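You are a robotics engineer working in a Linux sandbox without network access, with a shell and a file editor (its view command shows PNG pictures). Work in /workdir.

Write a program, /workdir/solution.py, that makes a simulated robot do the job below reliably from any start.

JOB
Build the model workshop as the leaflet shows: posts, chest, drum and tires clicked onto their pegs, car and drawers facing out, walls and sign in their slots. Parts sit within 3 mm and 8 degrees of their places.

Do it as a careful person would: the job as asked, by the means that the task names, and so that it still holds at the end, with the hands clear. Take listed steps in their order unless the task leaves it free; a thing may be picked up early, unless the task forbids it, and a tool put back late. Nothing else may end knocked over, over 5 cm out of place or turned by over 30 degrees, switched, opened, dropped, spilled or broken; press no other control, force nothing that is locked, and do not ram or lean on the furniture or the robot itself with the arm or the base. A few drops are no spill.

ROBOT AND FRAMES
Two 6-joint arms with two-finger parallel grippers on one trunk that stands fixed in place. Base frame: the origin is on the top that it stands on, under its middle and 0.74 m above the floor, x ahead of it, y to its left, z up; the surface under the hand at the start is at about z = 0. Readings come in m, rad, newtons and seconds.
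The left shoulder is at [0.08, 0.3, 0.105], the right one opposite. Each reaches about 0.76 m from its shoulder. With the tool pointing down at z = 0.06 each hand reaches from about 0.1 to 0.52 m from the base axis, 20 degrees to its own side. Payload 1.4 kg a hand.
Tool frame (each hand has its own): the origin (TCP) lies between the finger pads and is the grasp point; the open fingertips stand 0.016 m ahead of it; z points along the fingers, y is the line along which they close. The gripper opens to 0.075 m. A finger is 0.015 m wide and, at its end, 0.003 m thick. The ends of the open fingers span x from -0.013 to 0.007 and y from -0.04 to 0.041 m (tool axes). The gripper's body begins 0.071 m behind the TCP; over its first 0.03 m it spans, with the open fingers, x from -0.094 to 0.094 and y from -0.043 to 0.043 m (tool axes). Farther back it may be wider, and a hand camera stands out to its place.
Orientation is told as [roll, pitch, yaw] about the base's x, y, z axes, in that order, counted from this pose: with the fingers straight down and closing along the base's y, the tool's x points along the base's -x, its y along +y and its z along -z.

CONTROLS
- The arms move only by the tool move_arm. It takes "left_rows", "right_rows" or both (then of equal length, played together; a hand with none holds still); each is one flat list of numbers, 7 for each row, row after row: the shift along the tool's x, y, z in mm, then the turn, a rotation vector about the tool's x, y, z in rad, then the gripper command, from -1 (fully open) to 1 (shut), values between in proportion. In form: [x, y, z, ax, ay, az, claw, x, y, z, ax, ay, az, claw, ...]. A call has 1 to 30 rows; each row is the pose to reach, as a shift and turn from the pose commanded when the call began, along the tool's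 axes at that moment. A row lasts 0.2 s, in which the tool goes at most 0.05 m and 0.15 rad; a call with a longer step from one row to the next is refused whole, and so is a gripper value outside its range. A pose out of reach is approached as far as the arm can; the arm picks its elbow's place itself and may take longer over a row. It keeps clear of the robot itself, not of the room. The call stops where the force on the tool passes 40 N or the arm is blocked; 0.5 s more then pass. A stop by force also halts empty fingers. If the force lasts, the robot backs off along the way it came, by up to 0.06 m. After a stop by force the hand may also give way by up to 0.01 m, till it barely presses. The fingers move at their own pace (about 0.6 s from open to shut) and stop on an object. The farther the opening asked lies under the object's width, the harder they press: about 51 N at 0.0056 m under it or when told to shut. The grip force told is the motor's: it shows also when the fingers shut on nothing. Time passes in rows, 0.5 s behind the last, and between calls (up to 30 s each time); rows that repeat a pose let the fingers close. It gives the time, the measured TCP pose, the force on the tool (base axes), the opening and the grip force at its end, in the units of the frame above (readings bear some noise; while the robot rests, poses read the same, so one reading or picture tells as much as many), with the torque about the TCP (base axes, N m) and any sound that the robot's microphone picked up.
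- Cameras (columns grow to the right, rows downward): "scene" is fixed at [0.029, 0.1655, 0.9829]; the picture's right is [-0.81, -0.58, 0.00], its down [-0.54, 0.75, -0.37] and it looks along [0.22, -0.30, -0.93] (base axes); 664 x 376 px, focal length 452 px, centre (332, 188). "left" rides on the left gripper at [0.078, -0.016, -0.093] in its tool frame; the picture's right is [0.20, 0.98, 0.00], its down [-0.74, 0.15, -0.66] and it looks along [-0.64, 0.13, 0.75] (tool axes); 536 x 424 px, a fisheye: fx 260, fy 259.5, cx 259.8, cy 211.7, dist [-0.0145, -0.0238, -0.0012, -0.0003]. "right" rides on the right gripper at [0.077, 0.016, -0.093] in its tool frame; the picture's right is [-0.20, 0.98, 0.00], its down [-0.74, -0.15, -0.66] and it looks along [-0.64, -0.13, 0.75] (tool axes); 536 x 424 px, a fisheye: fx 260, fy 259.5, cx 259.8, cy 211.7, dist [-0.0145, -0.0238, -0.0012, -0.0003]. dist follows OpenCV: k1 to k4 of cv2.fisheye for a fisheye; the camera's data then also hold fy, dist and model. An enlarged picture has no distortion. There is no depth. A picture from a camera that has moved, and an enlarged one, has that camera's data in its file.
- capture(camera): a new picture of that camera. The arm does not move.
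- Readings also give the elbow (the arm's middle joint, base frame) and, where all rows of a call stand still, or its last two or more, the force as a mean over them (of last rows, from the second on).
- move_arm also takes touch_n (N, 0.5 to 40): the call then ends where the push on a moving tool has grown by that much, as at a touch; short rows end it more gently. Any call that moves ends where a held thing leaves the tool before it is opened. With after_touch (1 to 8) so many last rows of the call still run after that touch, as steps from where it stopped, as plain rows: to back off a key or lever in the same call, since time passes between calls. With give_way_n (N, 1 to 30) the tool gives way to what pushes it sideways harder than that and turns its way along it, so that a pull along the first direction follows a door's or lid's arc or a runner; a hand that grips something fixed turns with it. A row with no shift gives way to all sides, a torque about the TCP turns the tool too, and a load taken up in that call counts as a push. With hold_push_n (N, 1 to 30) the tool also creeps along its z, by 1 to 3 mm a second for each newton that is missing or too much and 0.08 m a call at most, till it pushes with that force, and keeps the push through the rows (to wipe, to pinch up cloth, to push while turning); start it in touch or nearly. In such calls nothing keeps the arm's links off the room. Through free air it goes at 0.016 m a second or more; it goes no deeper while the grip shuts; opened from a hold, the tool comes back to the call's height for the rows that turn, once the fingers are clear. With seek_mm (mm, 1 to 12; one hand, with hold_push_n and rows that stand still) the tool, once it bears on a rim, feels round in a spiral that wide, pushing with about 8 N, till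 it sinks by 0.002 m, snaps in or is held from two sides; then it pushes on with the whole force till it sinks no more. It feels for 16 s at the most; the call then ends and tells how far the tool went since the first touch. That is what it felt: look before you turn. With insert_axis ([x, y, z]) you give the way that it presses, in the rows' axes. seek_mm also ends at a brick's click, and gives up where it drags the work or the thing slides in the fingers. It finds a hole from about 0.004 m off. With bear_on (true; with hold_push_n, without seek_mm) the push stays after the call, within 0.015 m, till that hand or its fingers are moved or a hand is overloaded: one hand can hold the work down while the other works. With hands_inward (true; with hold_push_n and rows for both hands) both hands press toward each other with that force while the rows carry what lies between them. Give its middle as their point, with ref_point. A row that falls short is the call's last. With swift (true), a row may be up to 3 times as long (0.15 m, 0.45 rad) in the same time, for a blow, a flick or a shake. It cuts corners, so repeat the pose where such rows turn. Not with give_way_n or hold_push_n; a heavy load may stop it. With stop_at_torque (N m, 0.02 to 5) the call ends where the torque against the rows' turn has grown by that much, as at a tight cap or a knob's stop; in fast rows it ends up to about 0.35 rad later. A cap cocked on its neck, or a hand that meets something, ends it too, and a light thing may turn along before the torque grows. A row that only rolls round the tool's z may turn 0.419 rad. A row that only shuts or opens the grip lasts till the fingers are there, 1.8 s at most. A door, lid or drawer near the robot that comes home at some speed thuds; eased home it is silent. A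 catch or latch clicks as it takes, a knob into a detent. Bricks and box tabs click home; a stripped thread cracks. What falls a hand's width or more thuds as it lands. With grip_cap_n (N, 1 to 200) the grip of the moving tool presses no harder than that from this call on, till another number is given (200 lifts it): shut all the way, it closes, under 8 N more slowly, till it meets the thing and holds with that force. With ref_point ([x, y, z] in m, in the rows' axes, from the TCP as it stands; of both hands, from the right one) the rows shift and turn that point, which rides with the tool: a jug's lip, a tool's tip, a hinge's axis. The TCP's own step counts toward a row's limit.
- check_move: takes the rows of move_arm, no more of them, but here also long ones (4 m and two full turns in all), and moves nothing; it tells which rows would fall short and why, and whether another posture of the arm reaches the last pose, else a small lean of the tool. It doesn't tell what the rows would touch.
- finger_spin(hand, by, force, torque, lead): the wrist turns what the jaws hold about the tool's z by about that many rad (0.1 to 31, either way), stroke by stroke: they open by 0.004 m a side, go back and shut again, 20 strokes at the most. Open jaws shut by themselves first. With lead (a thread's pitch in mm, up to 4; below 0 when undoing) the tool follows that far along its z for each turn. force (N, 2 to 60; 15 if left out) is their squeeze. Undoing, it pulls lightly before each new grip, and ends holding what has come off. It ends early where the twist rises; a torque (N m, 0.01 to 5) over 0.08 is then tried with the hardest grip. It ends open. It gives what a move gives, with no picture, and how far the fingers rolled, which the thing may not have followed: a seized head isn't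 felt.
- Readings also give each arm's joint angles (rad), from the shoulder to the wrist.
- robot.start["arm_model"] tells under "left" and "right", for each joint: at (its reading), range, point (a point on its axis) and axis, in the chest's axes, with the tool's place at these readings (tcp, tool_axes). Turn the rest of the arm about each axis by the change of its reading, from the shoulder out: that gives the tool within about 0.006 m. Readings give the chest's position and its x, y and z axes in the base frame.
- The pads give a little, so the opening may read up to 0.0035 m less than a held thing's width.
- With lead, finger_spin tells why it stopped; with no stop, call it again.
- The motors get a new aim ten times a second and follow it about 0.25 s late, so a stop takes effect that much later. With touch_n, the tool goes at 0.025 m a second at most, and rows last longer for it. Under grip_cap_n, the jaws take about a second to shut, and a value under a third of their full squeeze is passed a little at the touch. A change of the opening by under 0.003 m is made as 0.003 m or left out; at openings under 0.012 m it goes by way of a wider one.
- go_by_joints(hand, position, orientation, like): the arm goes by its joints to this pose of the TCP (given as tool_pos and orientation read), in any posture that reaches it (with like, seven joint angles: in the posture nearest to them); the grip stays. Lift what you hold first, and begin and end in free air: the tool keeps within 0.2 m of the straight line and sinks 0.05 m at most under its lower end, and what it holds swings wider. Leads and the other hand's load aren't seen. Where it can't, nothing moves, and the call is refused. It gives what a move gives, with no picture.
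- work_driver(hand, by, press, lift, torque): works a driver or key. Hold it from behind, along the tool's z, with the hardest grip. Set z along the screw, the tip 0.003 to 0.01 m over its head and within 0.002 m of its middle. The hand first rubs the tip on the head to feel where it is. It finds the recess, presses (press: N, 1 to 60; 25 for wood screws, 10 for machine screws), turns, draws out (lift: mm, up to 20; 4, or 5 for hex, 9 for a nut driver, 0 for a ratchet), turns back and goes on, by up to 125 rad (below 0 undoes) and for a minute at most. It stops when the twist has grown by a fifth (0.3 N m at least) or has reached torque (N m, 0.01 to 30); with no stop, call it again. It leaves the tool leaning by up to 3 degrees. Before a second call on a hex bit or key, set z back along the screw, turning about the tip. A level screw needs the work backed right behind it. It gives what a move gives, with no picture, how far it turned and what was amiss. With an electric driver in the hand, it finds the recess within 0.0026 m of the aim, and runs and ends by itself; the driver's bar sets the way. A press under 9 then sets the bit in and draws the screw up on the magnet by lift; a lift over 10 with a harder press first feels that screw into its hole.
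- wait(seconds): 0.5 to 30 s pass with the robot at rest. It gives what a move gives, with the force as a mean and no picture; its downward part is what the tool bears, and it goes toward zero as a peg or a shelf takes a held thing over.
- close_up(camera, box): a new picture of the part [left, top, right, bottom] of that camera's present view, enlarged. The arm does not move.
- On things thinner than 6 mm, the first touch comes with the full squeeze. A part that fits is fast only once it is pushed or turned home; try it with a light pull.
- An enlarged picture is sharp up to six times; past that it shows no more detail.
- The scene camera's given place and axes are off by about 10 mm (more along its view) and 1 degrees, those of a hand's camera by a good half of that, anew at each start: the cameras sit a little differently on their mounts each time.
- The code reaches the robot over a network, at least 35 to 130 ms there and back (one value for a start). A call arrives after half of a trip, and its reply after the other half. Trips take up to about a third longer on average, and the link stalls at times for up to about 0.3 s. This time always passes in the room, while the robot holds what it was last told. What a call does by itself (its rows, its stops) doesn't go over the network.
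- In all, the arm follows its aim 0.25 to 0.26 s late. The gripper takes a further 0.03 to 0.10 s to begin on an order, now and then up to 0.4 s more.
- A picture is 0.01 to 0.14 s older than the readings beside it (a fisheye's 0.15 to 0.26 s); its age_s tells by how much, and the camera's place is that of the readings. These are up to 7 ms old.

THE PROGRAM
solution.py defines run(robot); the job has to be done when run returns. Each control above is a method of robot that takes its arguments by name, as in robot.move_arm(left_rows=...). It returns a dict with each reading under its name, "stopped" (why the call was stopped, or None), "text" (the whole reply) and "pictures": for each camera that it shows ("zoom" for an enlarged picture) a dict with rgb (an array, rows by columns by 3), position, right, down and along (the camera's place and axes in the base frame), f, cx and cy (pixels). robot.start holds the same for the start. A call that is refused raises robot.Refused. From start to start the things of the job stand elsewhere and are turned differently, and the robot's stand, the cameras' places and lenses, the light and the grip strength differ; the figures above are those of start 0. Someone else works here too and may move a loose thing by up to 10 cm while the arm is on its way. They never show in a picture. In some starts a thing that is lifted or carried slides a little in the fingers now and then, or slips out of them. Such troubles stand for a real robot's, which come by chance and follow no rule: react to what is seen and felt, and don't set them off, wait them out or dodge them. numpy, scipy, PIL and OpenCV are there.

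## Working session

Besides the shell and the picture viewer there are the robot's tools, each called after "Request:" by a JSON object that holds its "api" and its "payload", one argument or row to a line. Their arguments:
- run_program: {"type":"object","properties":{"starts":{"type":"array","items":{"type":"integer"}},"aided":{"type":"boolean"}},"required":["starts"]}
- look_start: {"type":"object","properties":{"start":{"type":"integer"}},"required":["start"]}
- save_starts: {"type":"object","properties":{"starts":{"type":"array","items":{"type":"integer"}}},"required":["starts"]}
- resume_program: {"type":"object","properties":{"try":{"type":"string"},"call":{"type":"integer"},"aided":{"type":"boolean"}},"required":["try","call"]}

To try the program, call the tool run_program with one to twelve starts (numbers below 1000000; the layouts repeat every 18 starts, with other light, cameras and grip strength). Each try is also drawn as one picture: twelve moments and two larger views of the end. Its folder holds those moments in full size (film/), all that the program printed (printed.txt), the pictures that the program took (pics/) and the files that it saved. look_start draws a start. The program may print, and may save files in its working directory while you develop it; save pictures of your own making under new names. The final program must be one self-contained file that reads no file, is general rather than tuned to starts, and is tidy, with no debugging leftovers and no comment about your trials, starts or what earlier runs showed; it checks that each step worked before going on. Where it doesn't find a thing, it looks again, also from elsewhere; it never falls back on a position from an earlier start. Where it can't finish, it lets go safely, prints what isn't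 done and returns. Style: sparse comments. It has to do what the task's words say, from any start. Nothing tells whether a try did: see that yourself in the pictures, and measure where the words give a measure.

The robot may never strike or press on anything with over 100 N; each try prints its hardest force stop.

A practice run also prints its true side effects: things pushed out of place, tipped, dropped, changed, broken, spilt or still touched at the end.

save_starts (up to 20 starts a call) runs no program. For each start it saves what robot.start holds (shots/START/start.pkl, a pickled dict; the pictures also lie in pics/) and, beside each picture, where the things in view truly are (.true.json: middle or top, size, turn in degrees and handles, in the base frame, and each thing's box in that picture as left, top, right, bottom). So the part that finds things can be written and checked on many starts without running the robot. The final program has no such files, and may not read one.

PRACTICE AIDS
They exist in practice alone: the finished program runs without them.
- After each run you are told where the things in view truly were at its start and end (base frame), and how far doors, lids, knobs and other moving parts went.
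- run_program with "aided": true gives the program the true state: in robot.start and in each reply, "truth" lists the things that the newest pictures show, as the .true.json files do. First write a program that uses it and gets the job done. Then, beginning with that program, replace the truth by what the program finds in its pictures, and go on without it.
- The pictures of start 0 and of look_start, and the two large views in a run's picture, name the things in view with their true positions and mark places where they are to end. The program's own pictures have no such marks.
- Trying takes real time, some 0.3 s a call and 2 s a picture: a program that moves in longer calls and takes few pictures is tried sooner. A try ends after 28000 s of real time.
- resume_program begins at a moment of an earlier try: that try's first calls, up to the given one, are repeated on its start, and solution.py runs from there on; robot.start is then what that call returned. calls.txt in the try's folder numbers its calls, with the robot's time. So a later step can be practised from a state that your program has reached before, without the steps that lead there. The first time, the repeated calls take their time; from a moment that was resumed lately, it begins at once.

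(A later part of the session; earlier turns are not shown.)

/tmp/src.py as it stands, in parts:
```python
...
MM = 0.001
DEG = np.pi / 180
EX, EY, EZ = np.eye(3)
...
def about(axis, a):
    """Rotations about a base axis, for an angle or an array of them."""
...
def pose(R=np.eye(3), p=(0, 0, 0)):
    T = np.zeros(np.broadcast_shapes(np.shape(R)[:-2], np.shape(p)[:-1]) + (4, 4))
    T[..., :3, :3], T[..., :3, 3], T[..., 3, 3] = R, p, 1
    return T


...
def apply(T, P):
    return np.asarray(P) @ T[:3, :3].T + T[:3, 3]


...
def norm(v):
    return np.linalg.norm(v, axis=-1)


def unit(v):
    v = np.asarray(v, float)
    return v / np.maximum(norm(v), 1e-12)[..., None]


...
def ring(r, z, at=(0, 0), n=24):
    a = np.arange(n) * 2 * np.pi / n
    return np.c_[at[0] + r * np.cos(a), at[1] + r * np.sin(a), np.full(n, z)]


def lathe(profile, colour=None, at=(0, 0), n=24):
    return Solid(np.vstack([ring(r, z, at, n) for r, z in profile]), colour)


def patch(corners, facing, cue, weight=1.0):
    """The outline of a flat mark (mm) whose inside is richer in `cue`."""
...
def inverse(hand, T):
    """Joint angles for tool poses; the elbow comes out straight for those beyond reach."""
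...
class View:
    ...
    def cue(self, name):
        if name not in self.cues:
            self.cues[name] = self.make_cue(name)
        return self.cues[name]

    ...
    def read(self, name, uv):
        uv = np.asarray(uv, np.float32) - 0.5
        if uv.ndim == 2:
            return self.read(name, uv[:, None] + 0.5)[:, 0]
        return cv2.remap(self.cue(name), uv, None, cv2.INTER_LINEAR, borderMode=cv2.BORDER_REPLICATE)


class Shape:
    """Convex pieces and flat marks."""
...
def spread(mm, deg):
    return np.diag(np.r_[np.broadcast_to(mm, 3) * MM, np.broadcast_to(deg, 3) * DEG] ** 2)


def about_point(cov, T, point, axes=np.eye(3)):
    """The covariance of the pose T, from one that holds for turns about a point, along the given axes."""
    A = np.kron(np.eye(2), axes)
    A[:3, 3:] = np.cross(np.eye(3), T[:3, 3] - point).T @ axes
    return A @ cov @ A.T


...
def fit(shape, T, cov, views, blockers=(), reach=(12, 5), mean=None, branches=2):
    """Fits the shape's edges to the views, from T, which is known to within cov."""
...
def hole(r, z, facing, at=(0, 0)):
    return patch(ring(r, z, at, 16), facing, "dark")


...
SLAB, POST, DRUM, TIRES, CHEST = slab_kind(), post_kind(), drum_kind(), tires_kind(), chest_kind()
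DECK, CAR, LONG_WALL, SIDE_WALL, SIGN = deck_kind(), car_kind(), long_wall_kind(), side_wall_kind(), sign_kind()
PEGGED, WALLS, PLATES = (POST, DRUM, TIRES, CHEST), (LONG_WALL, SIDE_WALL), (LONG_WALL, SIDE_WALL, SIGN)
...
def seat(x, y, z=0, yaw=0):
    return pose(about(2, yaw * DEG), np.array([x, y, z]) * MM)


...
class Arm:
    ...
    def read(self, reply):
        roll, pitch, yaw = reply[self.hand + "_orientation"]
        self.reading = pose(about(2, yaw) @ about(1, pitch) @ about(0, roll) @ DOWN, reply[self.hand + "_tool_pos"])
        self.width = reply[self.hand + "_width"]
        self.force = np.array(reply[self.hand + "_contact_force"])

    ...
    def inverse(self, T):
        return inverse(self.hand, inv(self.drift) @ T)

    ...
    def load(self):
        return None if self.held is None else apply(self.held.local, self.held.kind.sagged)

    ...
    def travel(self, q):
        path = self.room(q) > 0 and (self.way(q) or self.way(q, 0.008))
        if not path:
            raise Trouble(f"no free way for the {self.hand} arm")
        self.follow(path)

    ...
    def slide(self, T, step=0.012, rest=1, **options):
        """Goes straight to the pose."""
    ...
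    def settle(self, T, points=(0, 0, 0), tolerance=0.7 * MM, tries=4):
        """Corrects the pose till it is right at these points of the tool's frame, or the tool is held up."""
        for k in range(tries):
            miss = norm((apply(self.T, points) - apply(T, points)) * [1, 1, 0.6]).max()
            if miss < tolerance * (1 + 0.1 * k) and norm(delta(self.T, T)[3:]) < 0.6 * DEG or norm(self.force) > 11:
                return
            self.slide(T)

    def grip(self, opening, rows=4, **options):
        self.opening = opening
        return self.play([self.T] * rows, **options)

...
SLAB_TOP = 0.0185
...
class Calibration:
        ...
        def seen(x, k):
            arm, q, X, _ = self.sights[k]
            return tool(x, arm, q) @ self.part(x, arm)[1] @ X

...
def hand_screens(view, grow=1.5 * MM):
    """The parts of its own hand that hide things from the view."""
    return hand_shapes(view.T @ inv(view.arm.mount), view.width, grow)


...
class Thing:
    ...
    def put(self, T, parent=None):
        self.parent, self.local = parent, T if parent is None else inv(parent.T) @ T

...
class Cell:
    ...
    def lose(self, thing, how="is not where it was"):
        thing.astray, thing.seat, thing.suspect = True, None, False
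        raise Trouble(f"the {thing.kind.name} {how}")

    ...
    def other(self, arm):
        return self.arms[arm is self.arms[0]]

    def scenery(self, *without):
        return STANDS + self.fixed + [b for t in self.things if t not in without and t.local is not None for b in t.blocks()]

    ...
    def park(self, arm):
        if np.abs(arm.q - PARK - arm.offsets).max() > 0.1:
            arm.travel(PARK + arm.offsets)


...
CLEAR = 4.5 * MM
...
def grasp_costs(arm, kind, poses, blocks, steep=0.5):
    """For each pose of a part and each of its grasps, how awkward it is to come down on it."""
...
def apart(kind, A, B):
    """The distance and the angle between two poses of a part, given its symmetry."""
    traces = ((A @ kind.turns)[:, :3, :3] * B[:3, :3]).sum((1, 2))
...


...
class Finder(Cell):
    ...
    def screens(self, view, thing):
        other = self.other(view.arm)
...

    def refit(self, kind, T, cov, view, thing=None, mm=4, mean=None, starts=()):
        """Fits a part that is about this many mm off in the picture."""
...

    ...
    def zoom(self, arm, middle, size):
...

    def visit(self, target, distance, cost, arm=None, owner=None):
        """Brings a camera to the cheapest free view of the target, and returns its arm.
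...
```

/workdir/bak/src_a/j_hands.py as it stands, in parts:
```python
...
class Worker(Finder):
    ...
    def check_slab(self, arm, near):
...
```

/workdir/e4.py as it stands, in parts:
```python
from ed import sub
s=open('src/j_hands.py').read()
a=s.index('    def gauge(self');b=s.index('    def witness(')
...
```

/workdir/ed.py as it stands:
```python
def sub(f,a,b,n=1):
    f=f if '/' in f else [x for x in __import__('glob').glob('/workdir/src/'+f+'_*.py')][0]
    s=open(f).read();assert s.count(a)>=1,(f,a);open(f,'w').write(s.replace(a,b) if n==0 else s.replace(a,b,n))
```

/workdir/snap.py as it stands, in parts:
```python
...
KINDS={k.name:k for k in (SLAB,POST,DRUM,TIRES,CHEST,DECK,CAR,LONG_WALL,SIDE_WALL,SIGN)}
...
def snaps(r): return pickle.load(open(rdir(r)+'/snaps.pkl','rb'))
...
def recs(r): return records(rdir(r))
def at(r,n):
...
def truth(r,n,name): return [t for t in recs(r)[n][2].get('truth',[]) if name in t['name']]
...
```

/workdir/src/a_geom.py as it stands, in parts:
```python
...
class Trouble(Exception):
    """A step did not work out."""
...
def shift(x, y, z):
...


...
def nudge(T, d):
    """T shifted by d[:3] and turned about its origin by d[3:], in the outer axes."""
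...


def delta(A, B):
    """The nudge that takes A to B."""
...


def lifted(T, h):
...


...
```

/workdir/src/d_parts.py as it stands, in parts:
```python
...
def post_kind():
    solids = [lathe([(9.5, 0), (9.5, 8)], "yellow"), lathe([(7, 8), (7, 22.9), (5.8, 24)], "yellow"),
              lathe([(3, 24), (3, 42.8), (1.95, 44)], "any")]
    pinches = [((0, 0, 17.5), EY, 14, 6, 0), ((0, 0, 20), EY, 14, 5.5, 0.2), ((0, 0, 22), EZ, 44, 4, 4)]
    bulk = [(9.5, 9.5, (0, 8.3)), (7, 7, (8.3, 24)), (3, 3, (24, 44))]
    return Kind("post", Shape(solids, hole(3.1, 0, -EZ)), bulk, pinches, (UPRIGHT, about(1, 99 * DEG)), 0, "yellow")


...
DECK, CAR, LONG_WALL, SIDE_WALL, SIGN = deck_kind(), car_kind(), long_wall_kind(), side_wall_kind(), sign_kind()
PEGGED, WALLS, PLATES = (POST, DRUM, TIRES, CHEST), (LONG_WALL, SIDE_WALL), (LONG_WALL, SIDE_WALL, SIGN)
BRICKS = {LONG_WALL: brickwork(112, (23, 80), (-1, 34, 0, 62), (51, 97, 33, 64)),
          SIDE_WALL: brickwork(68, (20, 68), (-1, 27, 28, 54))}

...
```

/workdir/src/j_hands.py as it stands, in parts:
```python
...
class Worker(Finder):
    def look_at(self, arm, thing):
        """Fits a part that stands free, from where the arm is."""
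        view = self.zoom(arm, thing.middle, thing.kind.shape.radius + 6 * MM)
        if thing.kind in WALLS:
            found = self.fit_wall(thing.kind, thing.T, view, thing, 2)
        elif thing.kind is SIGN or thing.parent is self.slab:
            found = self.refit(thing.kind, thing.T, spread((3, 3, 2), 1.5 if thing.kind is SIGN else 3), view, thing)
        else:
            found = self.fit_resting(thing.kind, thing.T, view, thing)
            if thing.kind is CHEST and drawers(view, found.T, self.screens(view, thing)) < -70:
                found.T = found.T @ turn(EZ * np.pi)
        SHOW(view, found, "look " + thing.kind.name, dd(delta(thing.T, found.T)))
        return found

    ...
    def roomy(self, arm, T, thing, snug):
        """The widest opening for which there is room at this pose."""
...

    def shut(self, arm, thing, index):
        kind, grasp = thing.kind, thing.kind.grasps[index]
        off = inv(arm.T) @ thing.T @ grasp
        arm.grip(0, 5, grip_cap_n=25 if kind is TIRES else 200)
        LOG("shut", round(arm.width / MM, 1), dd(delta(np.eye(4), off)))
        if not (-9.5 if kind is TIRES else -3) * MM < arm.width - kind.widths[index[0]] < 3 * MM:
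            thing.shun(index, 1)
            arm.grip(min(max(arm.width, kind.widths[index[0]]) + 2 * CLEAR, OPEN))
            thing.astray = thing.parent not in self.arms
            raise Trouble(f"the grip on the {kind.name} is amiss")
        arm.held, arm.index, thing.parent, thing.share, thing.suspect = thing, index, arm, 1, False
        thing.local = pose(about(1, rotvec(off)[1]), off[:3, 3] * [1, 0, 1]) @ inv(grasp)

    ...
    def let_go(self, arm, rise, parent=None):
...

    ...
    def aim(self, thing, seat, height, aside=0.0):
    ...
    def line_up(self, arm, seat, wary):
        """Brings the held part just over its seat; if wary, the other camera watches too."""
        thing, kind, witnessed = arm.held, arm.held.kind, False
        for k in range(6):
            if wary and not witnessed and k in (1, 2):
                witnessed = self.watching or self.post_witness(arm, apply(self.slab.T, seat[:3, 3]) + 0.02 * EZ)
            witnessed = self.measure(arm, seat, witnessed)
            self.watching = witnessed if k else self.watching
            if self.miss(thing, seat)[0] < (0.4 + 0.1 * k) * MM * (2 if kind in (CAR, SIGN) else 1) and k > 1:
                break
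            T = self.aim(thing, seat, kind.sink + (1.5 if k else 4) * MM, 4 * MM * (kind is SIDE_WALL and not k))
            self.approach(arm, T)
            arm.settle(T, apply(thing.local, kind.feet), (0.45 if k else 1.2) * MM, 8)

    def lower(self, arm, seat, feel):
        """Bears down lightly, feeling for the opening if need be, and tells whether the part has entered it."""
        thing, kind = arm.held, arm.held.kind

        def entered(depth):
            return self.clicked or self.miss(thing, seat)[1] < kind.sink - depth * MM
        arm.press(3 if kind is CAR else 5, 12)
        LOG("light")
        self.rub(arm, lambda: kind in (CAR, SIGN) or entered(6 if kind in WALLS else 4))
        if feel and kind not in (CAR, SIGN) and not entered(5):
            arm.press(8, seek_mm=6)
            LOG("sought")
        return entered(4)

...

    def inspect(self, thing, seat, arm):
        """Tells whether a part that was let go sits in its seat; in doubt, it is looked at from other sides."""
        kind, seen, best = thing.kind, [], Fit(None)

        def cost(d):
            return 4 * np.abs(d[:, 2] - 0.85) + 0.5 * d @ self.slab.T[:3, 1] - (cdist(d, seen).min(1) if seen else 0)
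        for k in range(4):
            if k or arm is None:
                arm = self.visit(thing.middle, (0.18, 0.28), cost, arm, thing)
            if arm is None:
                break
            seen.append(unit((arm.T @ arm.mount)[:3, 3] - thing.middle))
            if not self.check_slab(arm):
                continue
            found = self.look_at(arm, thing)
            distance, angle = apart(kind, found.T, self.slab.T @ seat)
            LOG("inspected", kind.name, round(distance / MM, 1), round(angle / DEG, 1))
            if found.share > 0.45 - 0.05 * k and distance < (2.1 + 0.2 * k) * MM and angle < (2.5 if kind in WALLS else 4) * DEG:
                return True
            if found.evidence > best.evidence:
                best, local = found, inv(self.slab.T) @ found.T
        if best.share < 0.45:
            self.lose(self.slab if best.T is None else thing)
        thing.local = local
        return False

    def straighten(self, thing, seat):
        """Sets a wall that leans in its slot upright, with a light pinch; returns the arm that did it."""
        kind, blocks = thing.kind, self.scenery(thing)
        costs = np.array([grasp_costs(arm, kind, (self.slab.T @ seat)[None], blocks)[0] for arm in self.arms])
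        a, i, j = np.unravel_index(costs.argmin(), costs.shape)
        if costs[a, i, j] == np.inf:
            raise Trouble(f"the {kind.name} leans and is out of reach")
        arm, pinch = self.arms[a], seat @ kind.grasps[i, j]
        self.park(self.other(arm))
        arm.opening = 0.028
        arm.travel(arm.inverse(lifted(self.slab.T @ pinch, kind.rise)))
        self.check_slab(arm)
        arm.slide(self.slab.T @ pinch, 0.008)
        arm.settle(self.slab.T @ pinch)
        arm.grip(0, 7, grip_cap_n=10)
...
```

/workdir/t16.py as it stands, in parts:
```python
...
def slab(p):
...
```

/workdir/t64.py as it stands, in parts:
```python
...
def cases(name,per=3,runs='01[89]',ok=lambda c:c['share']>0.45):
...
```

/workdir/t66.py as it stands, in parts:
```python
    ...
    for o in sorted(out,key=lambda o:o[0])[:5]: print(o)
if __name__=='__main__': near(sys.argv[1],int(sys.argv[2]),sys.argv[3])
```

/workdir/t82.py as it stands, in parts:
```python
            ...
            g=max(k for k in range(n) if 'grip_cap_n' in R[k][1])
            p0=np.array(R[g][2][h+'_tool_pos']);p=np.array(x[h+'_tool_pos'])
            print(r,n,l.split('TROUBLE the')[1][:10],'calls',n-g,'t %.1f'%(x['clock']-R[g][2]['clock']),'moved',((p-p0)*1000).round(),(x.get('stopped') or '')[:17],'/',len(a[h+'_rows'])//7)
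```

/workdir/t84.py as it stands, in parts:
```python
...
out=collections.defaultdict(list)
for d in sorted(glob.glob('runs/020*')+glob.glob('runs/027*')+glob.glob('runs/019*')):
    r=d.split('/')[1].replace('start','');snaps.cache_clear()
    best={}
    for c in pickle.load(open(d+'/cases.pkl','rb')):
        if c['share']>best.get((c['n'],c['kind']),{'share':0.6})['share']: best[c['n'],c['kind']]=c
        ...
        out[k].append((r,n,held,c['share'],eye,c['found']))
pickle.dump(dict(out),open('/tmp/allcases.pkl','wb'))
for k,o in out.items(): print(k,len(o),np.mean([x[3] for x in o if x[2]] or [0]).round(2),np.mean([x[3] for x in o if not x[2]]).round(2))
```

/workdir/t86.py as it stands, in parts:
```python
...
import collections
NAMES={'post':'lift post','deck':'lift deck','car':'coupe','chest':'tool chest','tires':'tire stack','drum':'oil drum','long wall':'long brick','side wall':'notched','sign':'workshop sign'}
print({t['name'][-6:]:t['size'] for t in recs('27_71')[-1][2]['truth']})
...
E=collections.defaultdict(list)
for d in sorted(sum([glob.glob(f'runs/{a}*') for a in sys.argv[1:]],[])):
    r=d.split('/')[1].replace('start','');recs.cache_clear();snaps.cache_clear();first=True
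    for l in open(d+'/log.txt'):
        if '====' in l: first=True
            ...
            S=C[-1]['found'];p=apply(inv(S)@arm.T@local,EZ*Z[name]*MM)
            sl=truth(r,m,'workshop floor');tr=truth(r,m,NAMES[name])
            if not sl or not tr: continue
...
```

View /workdir/v/a.png

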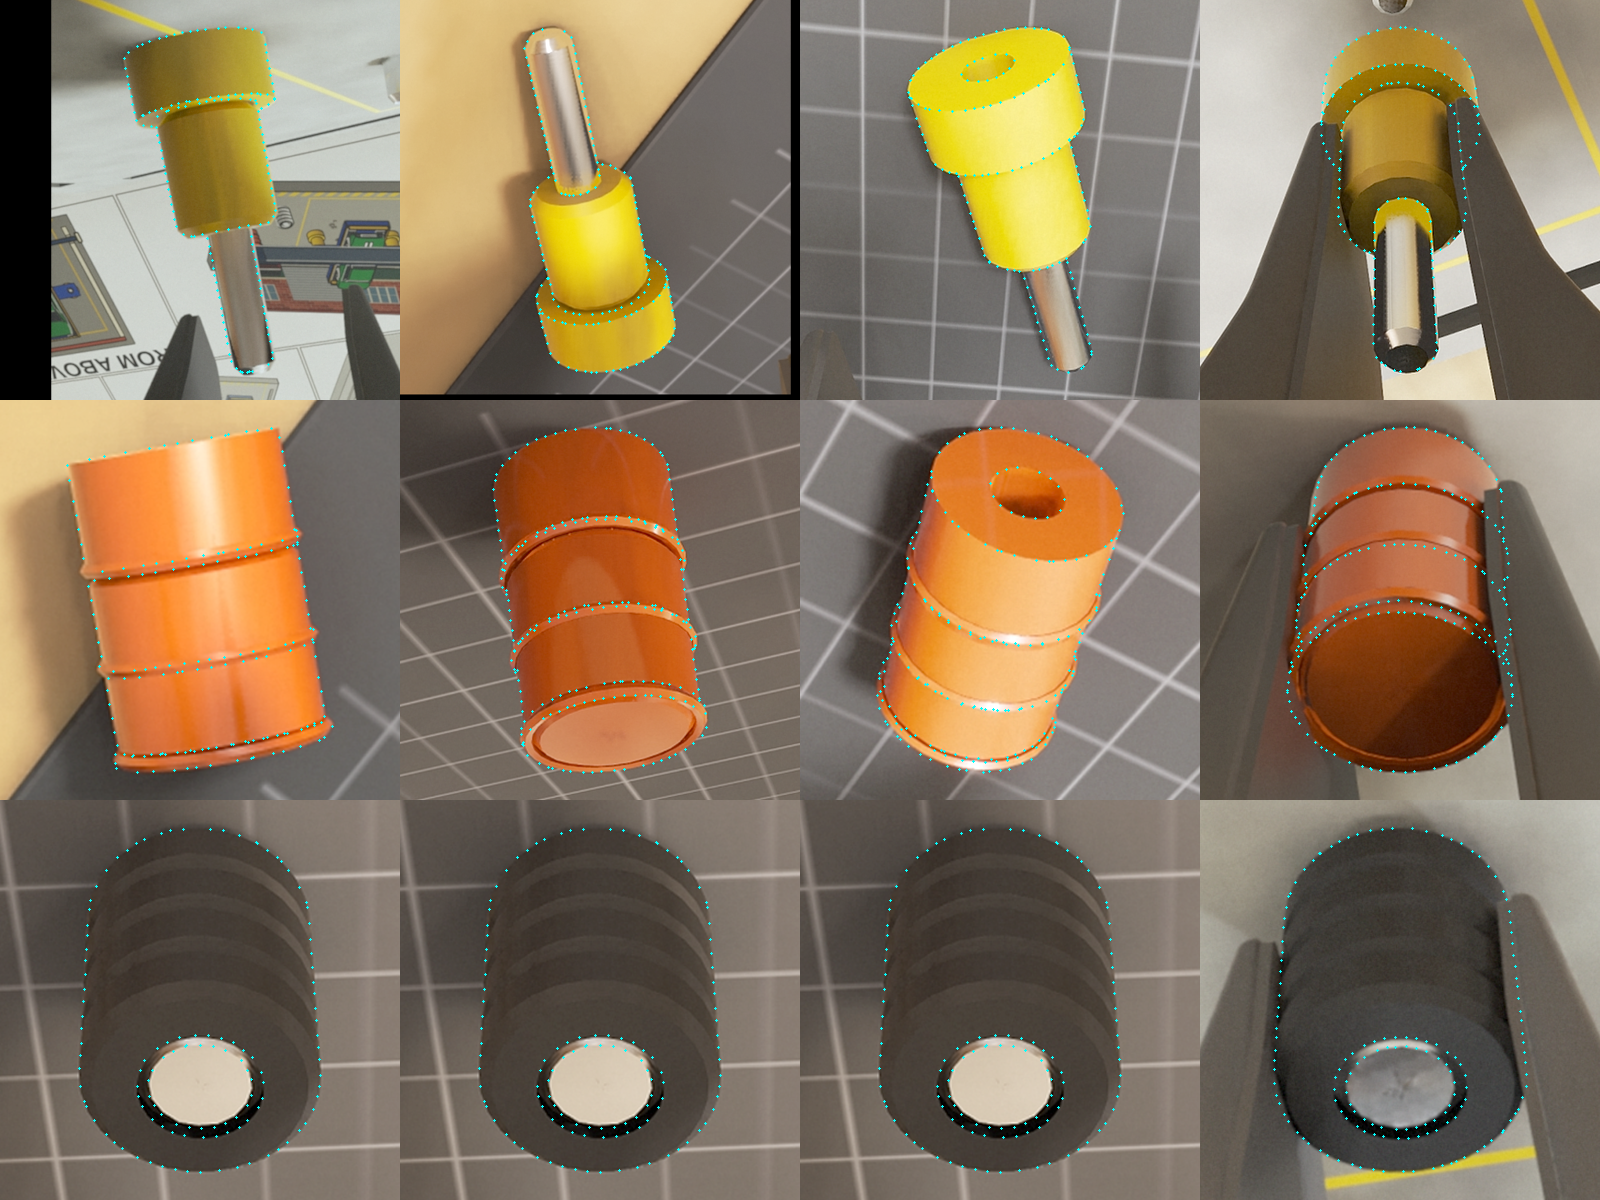

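```bash
cd /workdir && cat > t88.py <<'E'
from snap import *
NAMES={'post':'lift post','deck':'lift deck','car':'coupe','chest':'tool chest','tires':'tire stack','drum':'oil drum'}
Z={'post':22,'chest':14.1,'drum':11.4,'tires':11.1,'deck':7.3,'car':14.5}
def collect(want):
    V=[]
    for d in sorted(glob.glob('runs/020*')+glob.glob('runs/027*')+glob.glob('runs/019*')):
        r=d.split('/')[1].replace('start','');recs.cache_clear();snaps.cache_clear();first=True
        for l in open(d+'/log.txt'):
            if '====' in l: first=True
            if '] gauge' in l: g=int(l[1:].split()[0]);name=l.split('gauge ')[1].split(' share')[0]
            if l.endswith('] light\n') and first and name==want and g<1200:
                first=False
                n=int(l[1:].split()[0])-1;m=max(k for k in snaps(r) if k<=n)
                job,_=at(r,m);arm=next(a for a in job.arms if a.held);_,v=at(r,g)
                C=[c for c in pickle.load(open(d+'/cases.pkl','rb')) if c['n']==m and c['kind']=='slab']
                sl=truth(r,m,'workshop floor');tr=truth(r,m,NAMES[name])
                if not sl or not tr or not C: continue
                S=C[-1]['found'];St=pose(about(2,sl[0]['yaw']*DEG),[*sl[0]['centre'][:2],SLAB_TOP])
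                p=min([apply(S@inv(St),np.array(t['centre'])) for t in tr],key=lambda p:norm(p-arm.held.middle))
                V.append((v,arm.held.T,job.screens(v,arm.held),arm.T,p));v.arm=None;v.rgb=np.uint8(v.rgb*255+0.5)
    return V
def test(V,S,name):
    E=[]
    for v0,T,sc,A,p in V:
        v=copy.copy(v0);v.rgb=np.float32(v0.rgb)/255;v.cues={}
        for _ in range(3):
            f=fit(S,T,about_point(spread((1.5,0.5,1.5),(1,4,1)),T,A[:3,3],A[:3,:3]),[v],sc,(10,8,4));T=f.T
        e=apply(T,EZ*Z[name]*MM)-p;x=unit(A[:3,0]*[1,1,0]);E.append([e@x/MM,e@np.cross(EZ,x)/MM,e[2]/MM,T[:3,2]@x/DEG,f.share])
    print(name,len(E),np.mean(E,0).round(2),np.std(E,0).round(2),flush=True)
if __name__=='__main__':
  for name in sys.argv[1:]:
    V=collect(name);test(V,KINDS[name].shape,name)
    if name=='post':
        for a,b,c in ((9.4,6.9,2.9),(9.45,6.95,2.85),(9.3,6.85,2.85)):
            test(V,Shape([lathe([(a, 0), (a, 8)], "yellow"), lathe([(b, 8), (b, 22.9), (b-1.2, 24)], "yellow"),lathe([(c, 24), (c, 42.8), (c-1.05, 44)], "any")]),name)
    if name=='drum':
        for a in (7.8,7.7):
            test(V,Shape([lathe([(a, 0), (a, 21.6)], "orange"), lathe([(a+.4, 21.6), (a+.4, 22.8)], "orange")]+[lathe([(a-.1, z - 0.6), (a+.4, z), (a-.1, z + 0.6)], "any") for z in (8, 15.3)]),name)
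    if name=='tires':
        for a,h in ((9.5,22.2),(9.55,22.2),(9.5,21.7)):
            test(V,Shape([lathe([(a-.95, 0), (a, 0.95), (a, 21.2), (a-.95, 22.2)], "sooty")],hole(5, 22.2, EZ) + patch(ring(4.1, h, n=16), EZ, "light")),name)
E
(./py t88.py post chest > /tmp/o1 2>&1 & ./py t88.py drum tires > /tmp/o2 2>&1; wait); cat /tmp/o1 /tmp/o2
```

```text
post 71 [-0.65  0.02 -0.02  0.    0.83] [0.64 0.54 0.7  0.45 0.07]
post 71 [ 0.59 -0.1   1.49  0.88  0.82] [0.72 0.51 0.82 0.64 0.08]
post 71 [ 0.85 -0.21  1.83  1.26  0.78] [1.13 0.52 1.35 1.02 0.07]
post 71 [ 1.18 -0.16  2.16  1.17  0.8 ] [0.83 0.53 0.97 0.84 0.08]
chest 36 [-0.24  0.13  0.65  0.79  0.89] [0.4  0.47 0.55 0.76 0.07]
drum 37 [-1.13  0.25 -0.53 -0.32  0.81] [1.03 0.67 1.15 0.6  0.06]
drum 37 [-0.58  0.16  0.11 -0.23  0.8 ] [1.06 0.64 1.2  0.55 0.06]
drum 37 [-0.16  0.09  0.6  -0.39  0.8 ] [0.94 0.61 1.07 1.37 0.05]
tires 36 [ 0.48 -0.25  1.47 -0.05  0.62] [0.89 0.39 0.94 0.59 0.04]
tires 36 [ 0.2  -0.2   1.08 -0.22  0.62] [0.93 0.38 0.96 0.48 0.05]
tires 36 [-0.01 -0.16  0.76 -0.16  0.62] [0.91 0.39 0.93 0.58 0.05]
tires 36 [-1.02  0.02 -0.61 -4.4   0.74] [0.82 0.37 0.83 2.28 0.07]
```

```bash
cd /workdir && cat > t89.py <<'E'
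from t88 import *
name=sys.argv[1]
out=pickle.load(open('/tmp/allcases.pkl','rb'))[name];seen=set();W=[];sel=[]
for o in sorted(out,key=lambda o:-o[3]):
    key=(o[0],o[2],round(unit(o[4])[2]*2))
    if key in seen or norm(o[4])>0.2: continue
    seen.add(key);sel.append(o)
for o in sorted(sel[::max(len(sel)//36,1)],key=lambda o:o[0]):
    job,v=at(o[0],o[1])
    W.append((v,o[5],hand_screens(v),o[2]));v.arm=None;recs.cache_clear();snaps.cache_clear()
    for c in {'drum':('any','orange','dark','light'),'tires':('sooty','any','dark','light'),'post':('any','yellow','dark')}[name]: v.cue(c)
    v.cues.pop('smooth');v.cues.pop('hsv',0);del v.rgb
def drum(p):
    a,b,z1,z2,hh,c,r0,r1,ri,ch=p
    s=[lathe([(a, 0), (a, r0)], "orange"), lathe([(c-ch, r0),(c,r0+ch),(c,r1-ch), (c-ch, r1)], "orange")]+[lathe([(a-.1, z - hh), (b, z), (a-.1, z + hh)], "any") for z in (z1, z2)]
    return Shape(s,hole(3.05,0,-EZ)+patch(ring(ri,r1),EZ,"any",0.5))
def tires(p):
    a,ch,top,rh,rl,zl,cv=p
    return Shape([lathe([(a-ch, 0), (a, cv), (a, top-cv), (a-ch, top)], "sooty")],hole(rh, top, EZ) + patch(ring(rl, zl, n=16), EZ, "light")+ hole(3.05, 0, -EZ))
def post(p):
    a,h,b,z,ch,c,top,c2=p
    return Shape([lathe([(a, 0), (a, h)], "yellow"), lathe([(b-ch,h),(b, h+ch), (b, z-ch), (b-ch, z)], "yellow"),lathe([(c-c2,z),(c, z+c2), (c, top-c2), (c-c2, top)], "any")],hole(3.1,0,-EZ))
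shape=globals()[name];p=np.array({'drum':[7.8,8.2,8,15.3,0.6,8.25,21.5,22.8,6.9,0.35],'tires':[9.5,0.95,22.2,5,4.1,22.2,0.95],'post':[9.5,8,7,24,1.1,3,44,1.1]}[name],float)
def score(S,upd=False):
    s=[]
    for k,(v,T,sc,h) in enumerate(W):
        f=fit(S,T,spread(1,1.5),[v],sc,(5,3));s.append(f.share)
        if upd: W[k]=(v,f.T,sc,h)
    return np.mean(s)
print(len(W),'old',score(KINDS[name].shape))
score(shape(p),1);best=score(shape(p),1);print(best)
for step in (0.3,0.2,0.1,0.1):
    for i in range(1,len(p)):
        for d in (step,-step):
            q=p.copy();q[i]+=d
            if q.min()<0.04: continue
            s=score(shape(q))
            if s>best+0.001: p,best=q,s;break
    best=score(shape(p),1);print(p,best,flush=True)
del W
test(collect(name),shape(p),name)
E
(timeout 560 ./py t89.py drum > /tmp/o1 2>&1 & (timeout 280 ./py t89.py tires; timeout 280 ./py t89.py post) > /tmp/o2 2>&1; wait); cat /tmp/o1 /tmp/o2
```

```text
42 old 0.7930498416148033
0.7446472255225581
[ 7.8   8.2   8.3  15.3   0.6   8.25 21.5  22.8   7.2   0.35] 0.7540115534380932
[ 7.8   8.4   8.5  15.3   0.6   8.25 21.5  22.8   7.2   0.35] 0.7632090971312726
[ 7.8   8.3   8.5  15.3   0.5   8.25 21.6  22.8   7.3   0.35] 0.7735704622594413
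[ 7.8   8.3   8.5  15.4   0.5   8.25 21.6  22.8   7.3   0.35] 0.7759406328791001
drum 37 [-0.52  0.1   0.1   0.26  0.76] [1.36 0.64 1.75 1.97 0.08]
56 old 0.6682363042583325
0.6745869508372687
[ 9.5   0.95 22.5   5.    4.1  22.2   0.95] 0.7137566898729296
[ 9.5   1.15 22.7   5.    4.1  22.2   0.95] 0.7287833841213717
[ 9.5   1.25 22.7   5.    4.1  22.2   0.95] 0.7323204495635574
[ 9.5   1.25 22.6   5.    4.1  22.2   0.95] 0.7342251898859559
tires 36 [-1.4   0.09 -1.45 -3.68  0.73] [1.02 0.38 1.13 2.32 0.09]
37 old 0.8432189182458896
0.8231805280345706
[ 9.5  8.   7.  24.   1.1  3.  44.   1.1] 0.8234981135824605
[ 9.5  8.   7.  24.   1.1  3.  44.   1.1] 0.8246651255185611
[ 9.5  8.   7.  24.   1.1  3.  44.   1.1] 0.8225476420414471
[ 9.5  8.1  7.  24.   1.1  3.  44.   1.1] 0.8236785928918684
post 71 [-0.72  0.01 -0.27  0.23  0.76] [0.66 0.56 0.83 0.7  0.07]
```

```bash
cd /workdir && cat > /tmp/e.py <<'E'
from ed import sub
sub('d','lathe([(9.5, 0), (9.5, 8)], "yellow"), lathe([(7, 8), (7, 22.9), (5.8, 24)], "yellow")','lathe([(9.45, 0), (9.45, 8)], "yellow"), lathe([(6.95, 8), (6.95, 22.9), (5.8, 24)], "yellow")')
sub('d','''[lathe([(7.9, 0), (7.9, 21.6)], "orange"), lathe([(8.3, 21.6), (8.3, 22.8)], "orange")]
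    solids += [lathe([(7.8, z - 0.6), (8.3, z), (7.8, z + 0.6)], "any")''','''[lathe([(7.8, 0), (7.8, 21.6)], "orange"), lathe([(8.2, 21.6), (8.2, 22.8)], "orange")]
    solids += [lathe([(7.7, z - 0.6), (8.2, z), (7.7, z + 0.6)], "any")''')
sub('d','[(8.5, 0), (9.45, 0.95), (9.45, 21.2), (8.5, 22.2)]','[(8.6, 0), (9.55, 0.95), (9.55, 21.2), (8.6, 22.2)]')
E
./py /tmp/e.py; ./py -c "
from t88 import *
test(collect('post'),POST.shape,'post')"; cat > t90.py <<'E'
from snap import *
import collections,re
NAMES={'post':('lift post',40),'chest':('tool chest',32),'tires':('tire stack',29),'drum':('oil drum',29)}
E=collections.defaultdict(list)
for d in sorted(sum([glob.glob(f'runs/{a}*') for a in sys.argv[1:]],[])):
    r=d.split('/')[1].replace('start','');recs.cache_clear();L=open(d+'/log.txt').read().split('\n')
    for i,l in enumerate(L):
        if '] gauge' in l: name=l.split('gauge ')[1].split(' share')[0]
        if (l.endswith('] light') or l.endswith('] rubbed')) and name in NAMES and 'miss' in L[i+1]:
            n=int(l[1:].split()[0]);R=recs(r)[n];h=[k[:-5] for k in R[1] if k.endswith('rows')][0]
            t=min(truth(r,n,NAMES[name][0]),key=lambda t:norm(np.subtract(t['centre'],R[2][h+'_tool_pos'])))
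            z=float(L[i+1].split('[')[2].split(']')[0].split()[2])
            E[name+l[-6:]].append((round(t['centre'][2]*1000)-NAMES[name][1],z))
for k,e in sorted(E.items()):
    e=np.array(e);print(k,' '.join(f'{int(t)}:n{(e[:,0]==t).sum()}[{e[e[:,0]==t,1].min():.1f},{e[e[:,0]==t,1].max():.1f}]' for t in np.unique(e[:,0])))
E
./py t90.py 019 020 027
```

```text
post 71 [-0.66  0.01 -0.06 -0.14  0.84] [0.62 0.54 0.65 0.45 0.07]
chest light 0:n1[0.7,0.7] 1:n36[-2.2,1.7] 3:n2[3.0,3.7] 4:n2[3.6,4.7] 5:n9[1.1,5.3]
chestrubbed 1:n1[1.2,1.2] 5:n2[4.5,5.1]
drum light 0:n3[-2.3,0.7] 1:n28[-3.0,2.0] 2:n1[-0.9,-0.9] 5:n1[2.1,2.1] 6:n1[2.9,2.9] 7:n172[3.3,6.3]
drumrubbed 7:n1[4.6,4.6]
post light 0:n2[-2.3,-2.2] 1:n63[-2.3,0.8] 5:n1[3.4,3.4] 6:n15[3.4,5.5] 7:n20[3.8,6.4]
postrubbed 1:n3[-1.2,-0.3] 6:n3[4.4,5.0] 7:n2[5.3,5.4]
tires light 0:n2[0.7,0.8] 1:n33[-2.0,2.2] 2:n1[2.8,2.8] 7:n3[5.5,6.7]
tiresrubbed 1:n1[0.3,0.3]
```

```bash
cd /workdir && ./py -c "
from snap import *
for nm in ('sign','car'):
  A=np.array([x[2:] for x in pickle.load(open(f'/tmp/insp_{nm}.pkl','rb'))]);A=A[A[:,9]>0.45]
  X=np.c_[np.ones(len(A)),A[:,10]/A[:,12],A[:,11]/A[:,12]]
  for k in (0,1):
    c=np.linalg.lstsq(X,A[:,6+k]-A[:,k],rcond=None)[0];print(nm,k,c,(X@c-A[:,6+k]+A[:,k]).std(),'true mean',A[:,k].mean(),'meas',A[:,6+k].mean(),A[:,6+k].std())
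print(SLAB_TOP,truth('27_71',812,'workshop sign'),truth('27_71',812,'coupe'))
"
```

```text
sign 0 [-0.261  0.573 -0.508] 0.9127304746787444 true mean 0.6757129037967121 meas 0.5491822738179727 1.4228393426964017
sign 1 [ 0.576 -0.094 -0.805] 0.5317806844208878 true mean -0.24049385392345524 meas 0.5269459062274465 0.5637069912287501
car 0 [ 0.01   0.345 -0.394] 0.5355048678585564 true mean 0.31283846166590273 meas 0.4677586219326247 0.8388012927953484
car 1 [ 0.134 -0.036 -0.604] 0.5507532041895913 true mean 0.48846396693809824 meas 0.7901926407557421 1.2696211398749127
0.0185 [{'name': 'workshop sign', 'centre': [0.296, 0.128, 0.1], 'size': [0.244, 0.012, 0.028], 'yaw': 1.0, 'tilt': 0, 'foot_top_z': [0.086, 0.114]}] [{'name': 'show coupe', 'centre': [0.335, 0.072, 0.065], 'size': [0.105, 0.04, 0.029], 'yaw': 90.0, 'tilt': 0, 'foot_top_z': [0.051, 0.079]}]
```

```bash
cd /workdir && cat > /tmp/e.py <<'E'
from ed import sub
sub('d','lathe([(3, 24), (3, 42.8), (1.95, 44)], "any")','lathe([(2.96, 24), (2.96, 42.8), (1.9, 44)], "any")')
sub('d','''PEGGED, WALLS, PLATES = (POST, DRUM, TIRES, CHEST), (LONG_WALL, SIDE_WALL), (LONG_WALL, SIDE_WALL, SIGN)
''','''PEGGED, WALLS, PLATES = (POST, DRUM, TIRES, CHEST), (LONG_WALL, SIDE_WALL), (LONG_WALL, SIDE_WALL, SIGN)
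WITH_PLAY = (CAR, SIGN)
''')
s=open('src/j_hands.py').read()
a=s.index("    def inspect(self")
s=s[:a]+'''    def inspect(self, thing, seat, arm):
        """Tells whether a part that was let go sits in its seat; in doubt, it is looked at from other sides."""
        kind, seen, offs, missing = thing.kind, [], [], self.slab
        thing.put(self.slab.T @ seat, self.slab)

        def cost(d):
            return 4 * np.abs(d[:, 2] - 0.85) + 0.5 * d @ self.slab.T[:3, 1] - (cdist(d, seen).min(1) if seen else 0)
        for k in range(4):
            if k or arm is None or kind is SIGN:
                arm = self.visit(thing.middle, (0.18, 0.28), cost, arm, thing)
            if arm is None:
                break
            seen.append(unit((arm.T @ arm.mount)[:3, 3] - thing.middle))
            if not self.check_slab(arm):
                continue
            found, missing = self.look_at(arm, thing, kind in WITH_PLAY), thing
            if found.share < 0.45 - 0.05 * k:
                continue
            offs.append(delta(seat, inv(self.slab.T) @ found.T))
            distance, angle = apart(kind, seat, nudge(seat, np.median(offs, 0) if kind in WITH_PLAY else offs[-1]))
            LOG("inspected", kind.name, round(distance / MM, 1), round(angle / DEG, 1), dd(offs[-1]))
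            limit = 1.5 + 0.15 * k if kind in WITH_PLAY else 2.1 + 0.2 * k
            if distance < limit * MM and angle < (2.5 if kind in WALLS else 4) * DEG:
                return True
            if found.share < 0.45:
                offs.pop()
        if not offs:
            self.lose(missing)
        thing.local = nudge(seat, np.median(offs, 0))
        return False

    def adjust(self, thing, seat):
        """Sets a part right that is a little off in its seat, and returns the arm that did it."""
        kind, blocks = thing.kind, self.scenery(thing)
        costs = np.array([grasp_costs(arm, kind, (self.slab.T @ seat)[None], blocks)[0] for arm in self.arms])
        a, i, j = np.unravel_index(costs.argmin(), costs.shape)
        if costs[a, i, j] == np.inf:
            raise Trouble(f"the {kind.name} is a little off, and out of reach")
        arm, grasp = self.arms[a], kind.grasps[i, j]
        off = apply(thing.local, kind.shape.centre) - apply(seat, kind.shape.centre)
        thing.local = seat if kind in WALLS else shift(*off[:2], 0) @ seat
        self.park(self.other(arm))
        arm.opening = 0.028 if kind in WALLS else self.roomy(arm, thing.T @ grasp, thing, kind.widths[i] + 2 * CLEAR)
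        arm.travel(arm.inverse(lifted(thing.T @ grasp, kind.rise)))
        self.check_slab(arm)
        arm.slide(thing.T @ grasp, 0.008)
        arm.settle(thing.T @ grasp)
        if kind in WALLS:
            arm.grip(0, 7, grip_cap_n=10)  # a light pinch stands it upright
            arm.grip(0.02)
            arm.slide(lifted(arm.T, kind.rise), 0.008)
        else:
            self.shut(arm, thing, (i, j))
            arm.slide(lifted(arm.T, 2 * MM))
            arm.settle(self.aim(thing, seat, MM), thing.local[:3, 3], 0.45 * MM, 8)
            self.let_go(arm, kind.rise + 5 * MM, self.slab)
        LOG("adjusted", kind.name, (off / MM).round(1))
        return arm

    def confirm(self, thing, seat, arm=None):
        """Counts a part as built in if it clicked or is seen in its seat."""
        for tries_left in (2, 1, 0):
            if thing.kind in PEGGED or self.inspect(thing, seat, arm):
                thing.put(self.slab.T @ seat, self.slab)
                thing.seat = seat
                return True
            if not tries_left or thing.kind is DECK or norm(thing.local[:3, 3] - seat[:3, 3]) > 4 * MM:
                break
            arm = self.adjust(thing, seat)
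        thing.seat = None
        return False
'''
s=s.replace("kind in (CAR, SIGN)","kind in WITH_PLAY").replace("kind not in (CAR, SIGN)","kind not in WITH_PLAY")
open('src/j_hands.py','w').write(s)
sub('j','''    def look_at(self, arm, thing):
        """Fits a part that stands free, from where the arm is."""
        view = self.zoom(arm, thing.middle, thing.kind.shape.radius + 6 * MM)
        if thing.kind in WALLS:
''','''    def look_at(self, arm, thing, known_height=False):
        """Fits a part that stands free, from where the arm is."""
        view = self.zoom(arm, thing.middle, thing.kind.shape.radius + 6 * MM)
        if known_height:
            found = self.refit(thing.kind, thing.T, spread((3, 3, 0.3), (0.5, 0.5, 2)), view, thing)
        elif thing.kind in WALLS:
''')
sub('j','entered(6 if kind in WALLS else 4))','entered(6 if kind in WALLS else 5))')
sub('j','''        arm.held, arm.index, thing.parent, thing.share, thing.suspect = thing, index, arm, 1, False
''','''        arm.held, arm.index = thing, index
        thing.parent, thing.seat, thing.share, thing.suspect = arm, None, 1, False
''')
E
./py /tmp/e.py; sed -n 1,94p src/a_geom.py; cat src/f_calib.py
```

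```text
"""Builds the model workshop with two arms, guided by the hand cameras."""
import copy
import functools
import itertools

import cv2
import numpy as np
from numpy.linalg import inv
from scipy.optimize import least_squares
from scipy.ndimage import gaussian_filter1d
from scipy.spatial import ConvexHull
from scipy.spatial.distance import cdist

MM = 0.001
DEG = np.pi / 180
EX, EY, EZ = np.eye(3)
HANDS = ("left", "right")


class Trouble(Exception):
    """A step did not work out."""


# ---------------------------------------------------------------- geometry

def rot(v):
    return cv2.Rodrigues(np.asarray(v, float))[0]


def rotvec(R):
    w = 0.5 * np.array([R[2, 1] - R[1, 2], R[0, 2] - R[2, 0], R[1, 0] - R[0, 1]])
    s, c = np.linalg.norm(w), 0.5 * (R[0, 0] + R[1, 1] + R[2, 2] - 1)
    if s < 1e-4 and c < 0:
        return cv2.Rodrigues(np.ascontiguousarray(R[:3, :3]))[0].ravel()
    return w if s < 1e-9 else w * (np.arctan2(s, c) / s)


def about(axis, a):
    """Rotations about a base axis, for an angle or an array of them."""
    i, j = (axis + 1) % 3, (axis + 2) % 3
    R = np.zeros(np.shape(a) + (3, 3))
    R[..., axis, axis] = 1
    R[..., i, i] = R[..., j, j] = np.cos(a)
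    R[..., i, j], R[..., j, i] = -np.sin(a), np.sin(a)
    return R


def pose(R=np.eye(3), p=(0, 0, 0)):
    T = np.zeros(np.broadcast_shapes(np.shape(R)[:-2], np.shape(p)[:-1]) + (4, 4))
    T[..., :3, :3], T[..., :3, 3], T[..., 3, 3] = R, p, 1
    return T


def shift(x, y, z):
    return pose(p=(x, y, z))


def turn(v):
    return pose(rot(v))


def apply(T, P):
    return np.asarray(P) @ T[:3, :3].T + T[:3, 3]


def apply_all(T, P):
    return P @ np.swapaxes(T[..., :3, :3], -1, -2) + T[..., None, :3, 3]


def nudge(T, d):
    """T shifted by d[:3] and turned about its origin by d[3:], in the outer axes."""
    return pose(rot(d[3:]) @ T[:3, :3], T[:3, 3] + d[:3])


def delta(A, B):
    """The nudge that takes A to B."""
    return np.r_[B[:3, 3] - A[:3, 3], rotvec(B[:3, :3] @ A[:3, :3].T)]


def lifted(T, h):
    return shift(0, 0, h) @ T


def norm(v):
    return np.linalg.norm(v, axis=-1)


def unit(v):
    v = np.asarray(v, float)
    return v / np.maximum(norm(v), 1e-12)[..., None]


def swing(a, b):
    """The least rotation that takes direction a to direction b."""


# ---------------------------------------------------------------- calibration

SLAB_TOP = 0.0185
PLAY = np.array([0.08, 0.07, 0.07, 0.17, 0.15, 0.1]) * DEG


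def flatten(view, middle, half, z, pixel):
    """Where the cells of a square grid on the level z lie in the picture, and which of them it shows."""
    steps = (np.arange(2 * int(half / pixel) + 1) - int(half / pixel)) * pixel
    x, y = np.meshgrid(middle[0] + steps, middle[1] + steps)
    P = np.stack([x, y, np.full_like(x, z)], -1)
    uv = view.project(P)
    return P, uv, view.shows(uv) & ((P - view.eye) @ view.T[:3, 2] > 0.02)


def slab_guesses(view):
    """Poses of the pale rectangles of the slab's size that stand out most."""
    pixel = 4 * MM
    P, uv, shown = flatten(view, (0.3, 0), 0.42, SLAB_TOP, pixel)
    pale = np.sqrt(view.read("smooth", uv).min(-1))
    pale = np.where(shown, pale, np.median(pale[shown])).astype(np.float32)
    x, y = np.meshgrid(*[np.arange(-42, 43) * pixel] * 2)
    found = []
    for yaw in np.arange(0, 180, 5) * DEG:
        edge = np.maximum(np.abs(x * np.cos(yaw) + y * np.sin(yaw)) - 0.12, np.abs(y * np.cos(yaw) - x * np.sin(yaw)) - 0.08)
        inner, outer = edge < 0, (edge > 0) & (edge < 0.02)
        contrast = cv2.filter2D(pale, -1, np.float32(inner / inner.sum() - outer / outer.sum()))
        for i, j in np.argwhere(contrast == cv2.dilate(contrast, np.ones((25, 25), np.uint8))):
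            found.append((contrast[i, j], yaw, P[i, j]))
    kept = []
    for _, yaw, p in sorted(found, key=lambda f: -f[0]):
        if len(kept) < 3 and all(norm(p - other) > 0.06 for _, other in kept):
            kept.append((yaw, p))
    return [pose(about(2, yaw + flip), p) for yaw, p in kept for flip in (0, np.pi)]


def twists(arm, Q, point):
    """How a frame at the point, riding on the tool, moves with each joint."""
    D = (arm.forward(Q[..., None, :] + 1e-6 * np.eye(6)) @ inv(arm.forward(Q))[..., None, :, :] - np.eye(4)) / 1e-6
    turns = np.stack([D[..., 2, 1], D[..., 0, 2], D[..., 1, 0]], -1)
    return np.swapaxes(np.concatenate([(D @ np.r_[point, 1])[..., :3], turns], -1), -1, -2)


class Calibration:
    """Each arm's joint offsets, camera mount and drift, from sightings of the slab and of the fingers."""

    PRIOR = np.tile(np.r_[np.array([1.2, 0.7, 0.7, 3, 2.5, 2.5]) * DEG, [5 * MM] * 3, [0.5 * DEG] * 3,
                          [0.03] * 3, np.array([0.6, 0.5, 0.1]) * DEG], 2)

    def __init__(self, arms):
        self.arms, self.sights, self.fingers, self.moves = arms, [], [], []
        self.x, self.slab = np.zeros(36), None

    def add_slab(self, view, found):
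        J = twists(view.arm, view.q, found.T[:3, 3]) * PLAY
        weight = inv(np.linalg.cholesky(found.cov + J @ J.T + spread(0.15, 0.05)))
        self.sights.append((view.arm, view.q, inv(view.T) @ found.T, weight))
        best = self.solve(self.moves)
        if best[0] > 25 + 8 * len(self.sights):
            for k in set(range(1, len(self.sights))) - set(self.moves):
                other = self.solve(self.moves + [k])
                best = min(best, (other[0] + 120, *other[1:]), key=lambda s: s[0])
        self.adopt(*best)

    def add_fingers(self, arm, mount):
        self.fingers.append((arm, mount))
        self.adopt(*self.solve(self.moves))

    def part(self, x, arm):
        x = x[18 * HANDS.index(arm.hand):]
        return x[:6], nudge(arm.given_mount, x[6:12]), nudge(np.eye(4), x[12:18])

    def solve(self, moves):
        """`moves` lists the sightings before which the slab was moved."""
        epochs = np.searchsorted(sorted(moves), np.arange(len(self.sights)), "right")

        def tool(x, arm, q):
            offsets, _, drift = self.part(x, arm)
            return drift @ forward(arm.hand, q + offsets)

        def seen(x, k):
            arm, q, X, _ = self.sights[k]
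            return tool(x, arm, q) @ self.part(x, arm)[1] @ X

        firsts = [seen(self.x, k) for k in [0] + sorted(moves)]
        firsts = [pose(about(2, heading(T[:, 0])), (*T[:2, 3], SLAB_TOP)) for T in firsts]

        def misses(x):
            slabs = x[36:].reshape(-1, 6)
            out = [x[:36] / self.PRIOR, (slabs[:, 2:5] / [0.7 * MM, 0.25 * DEG, 0.25 * DEG]).ravel()]
            for arm in self.arms:
                off = (tool(x, arm, arm.home) - forward(arm.hand, arm.home))[:3, 3]
                out.append(off / [2.5 * MM, 2.5 * MM, 1.5 * MM])
            for k, e in enumerate(epochs):
                off = self.sights[k][3] @ delta(nudge(firsts[e], slabs[e]), seen(x, k))
                out.append(off / (1 + off @ off / 30) ** 0.25)
            for arm, mount in self.fingers:
                off = delta(np.eye(4), mount @ inv(self.part(x, arm)[1]))
                out.append(off / np.repeat([0.25 * MM, 0.4 * DEG], 3))
            return np.concatenate(out)

        s = least_squares(misses, np.r_[self.x, np.zeros(6 * len(firsts))], x_scale=0.01, ftol=1e-3, max_nfev=12)
        last = np.r_[:36, len(s.x) - 6:len(s.x)]
        return 2 * s.cost, moves, s.x[:36], nudge(firsts[-1], s.x[-6:]), inv(s.jac.T @ s.jac)[np.ix_(last, last)]

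    def adopt(self, misfit, moves, x, slab, cov):
        self.misfit, self.moves, self.x, self.slab, self.cov = misfit, moves, x, slab, cov
        for arm in self.arms:
            arm.offsets, arm.mount, arm.drift = self.part(x, arm)

    def doubt(self, arm, Q):
        """The covariance of the slab's pose as it would be seen from these joint angles."""
        T = arm.forward(Q)
        R, lever = T[:, :3, :3], self.slab[:3, 3] - (T @ arm.mount)[:, :3, 3]
        J = np.zeros((len(Q), 6, 42))
        k = 18 * HANDS.index(arm.hand)
        J[:, :, k:k + 6] = twists(arm, Q, self.slab[:3, 3])
        J[:, :3, k + 6:k + 9] = J[:, 3:, k + 9:k + 12] = R
        J[:, :3, k + 9:k + 12] = np.cross(R, lever[..., None], axis=1)
        J[:, :, k + 12:k + 18] = np.eye(6)
        J[:, :3, k + 15:k + 18] = np.cross(np.eye(3), self.slab[:3, 3]).T
        J[:, :, 36:] = -np.eye(6)
        return J @ self.cov @ np.swapaxes(J, 1, 2) + spread(0.6, 0.17)
```

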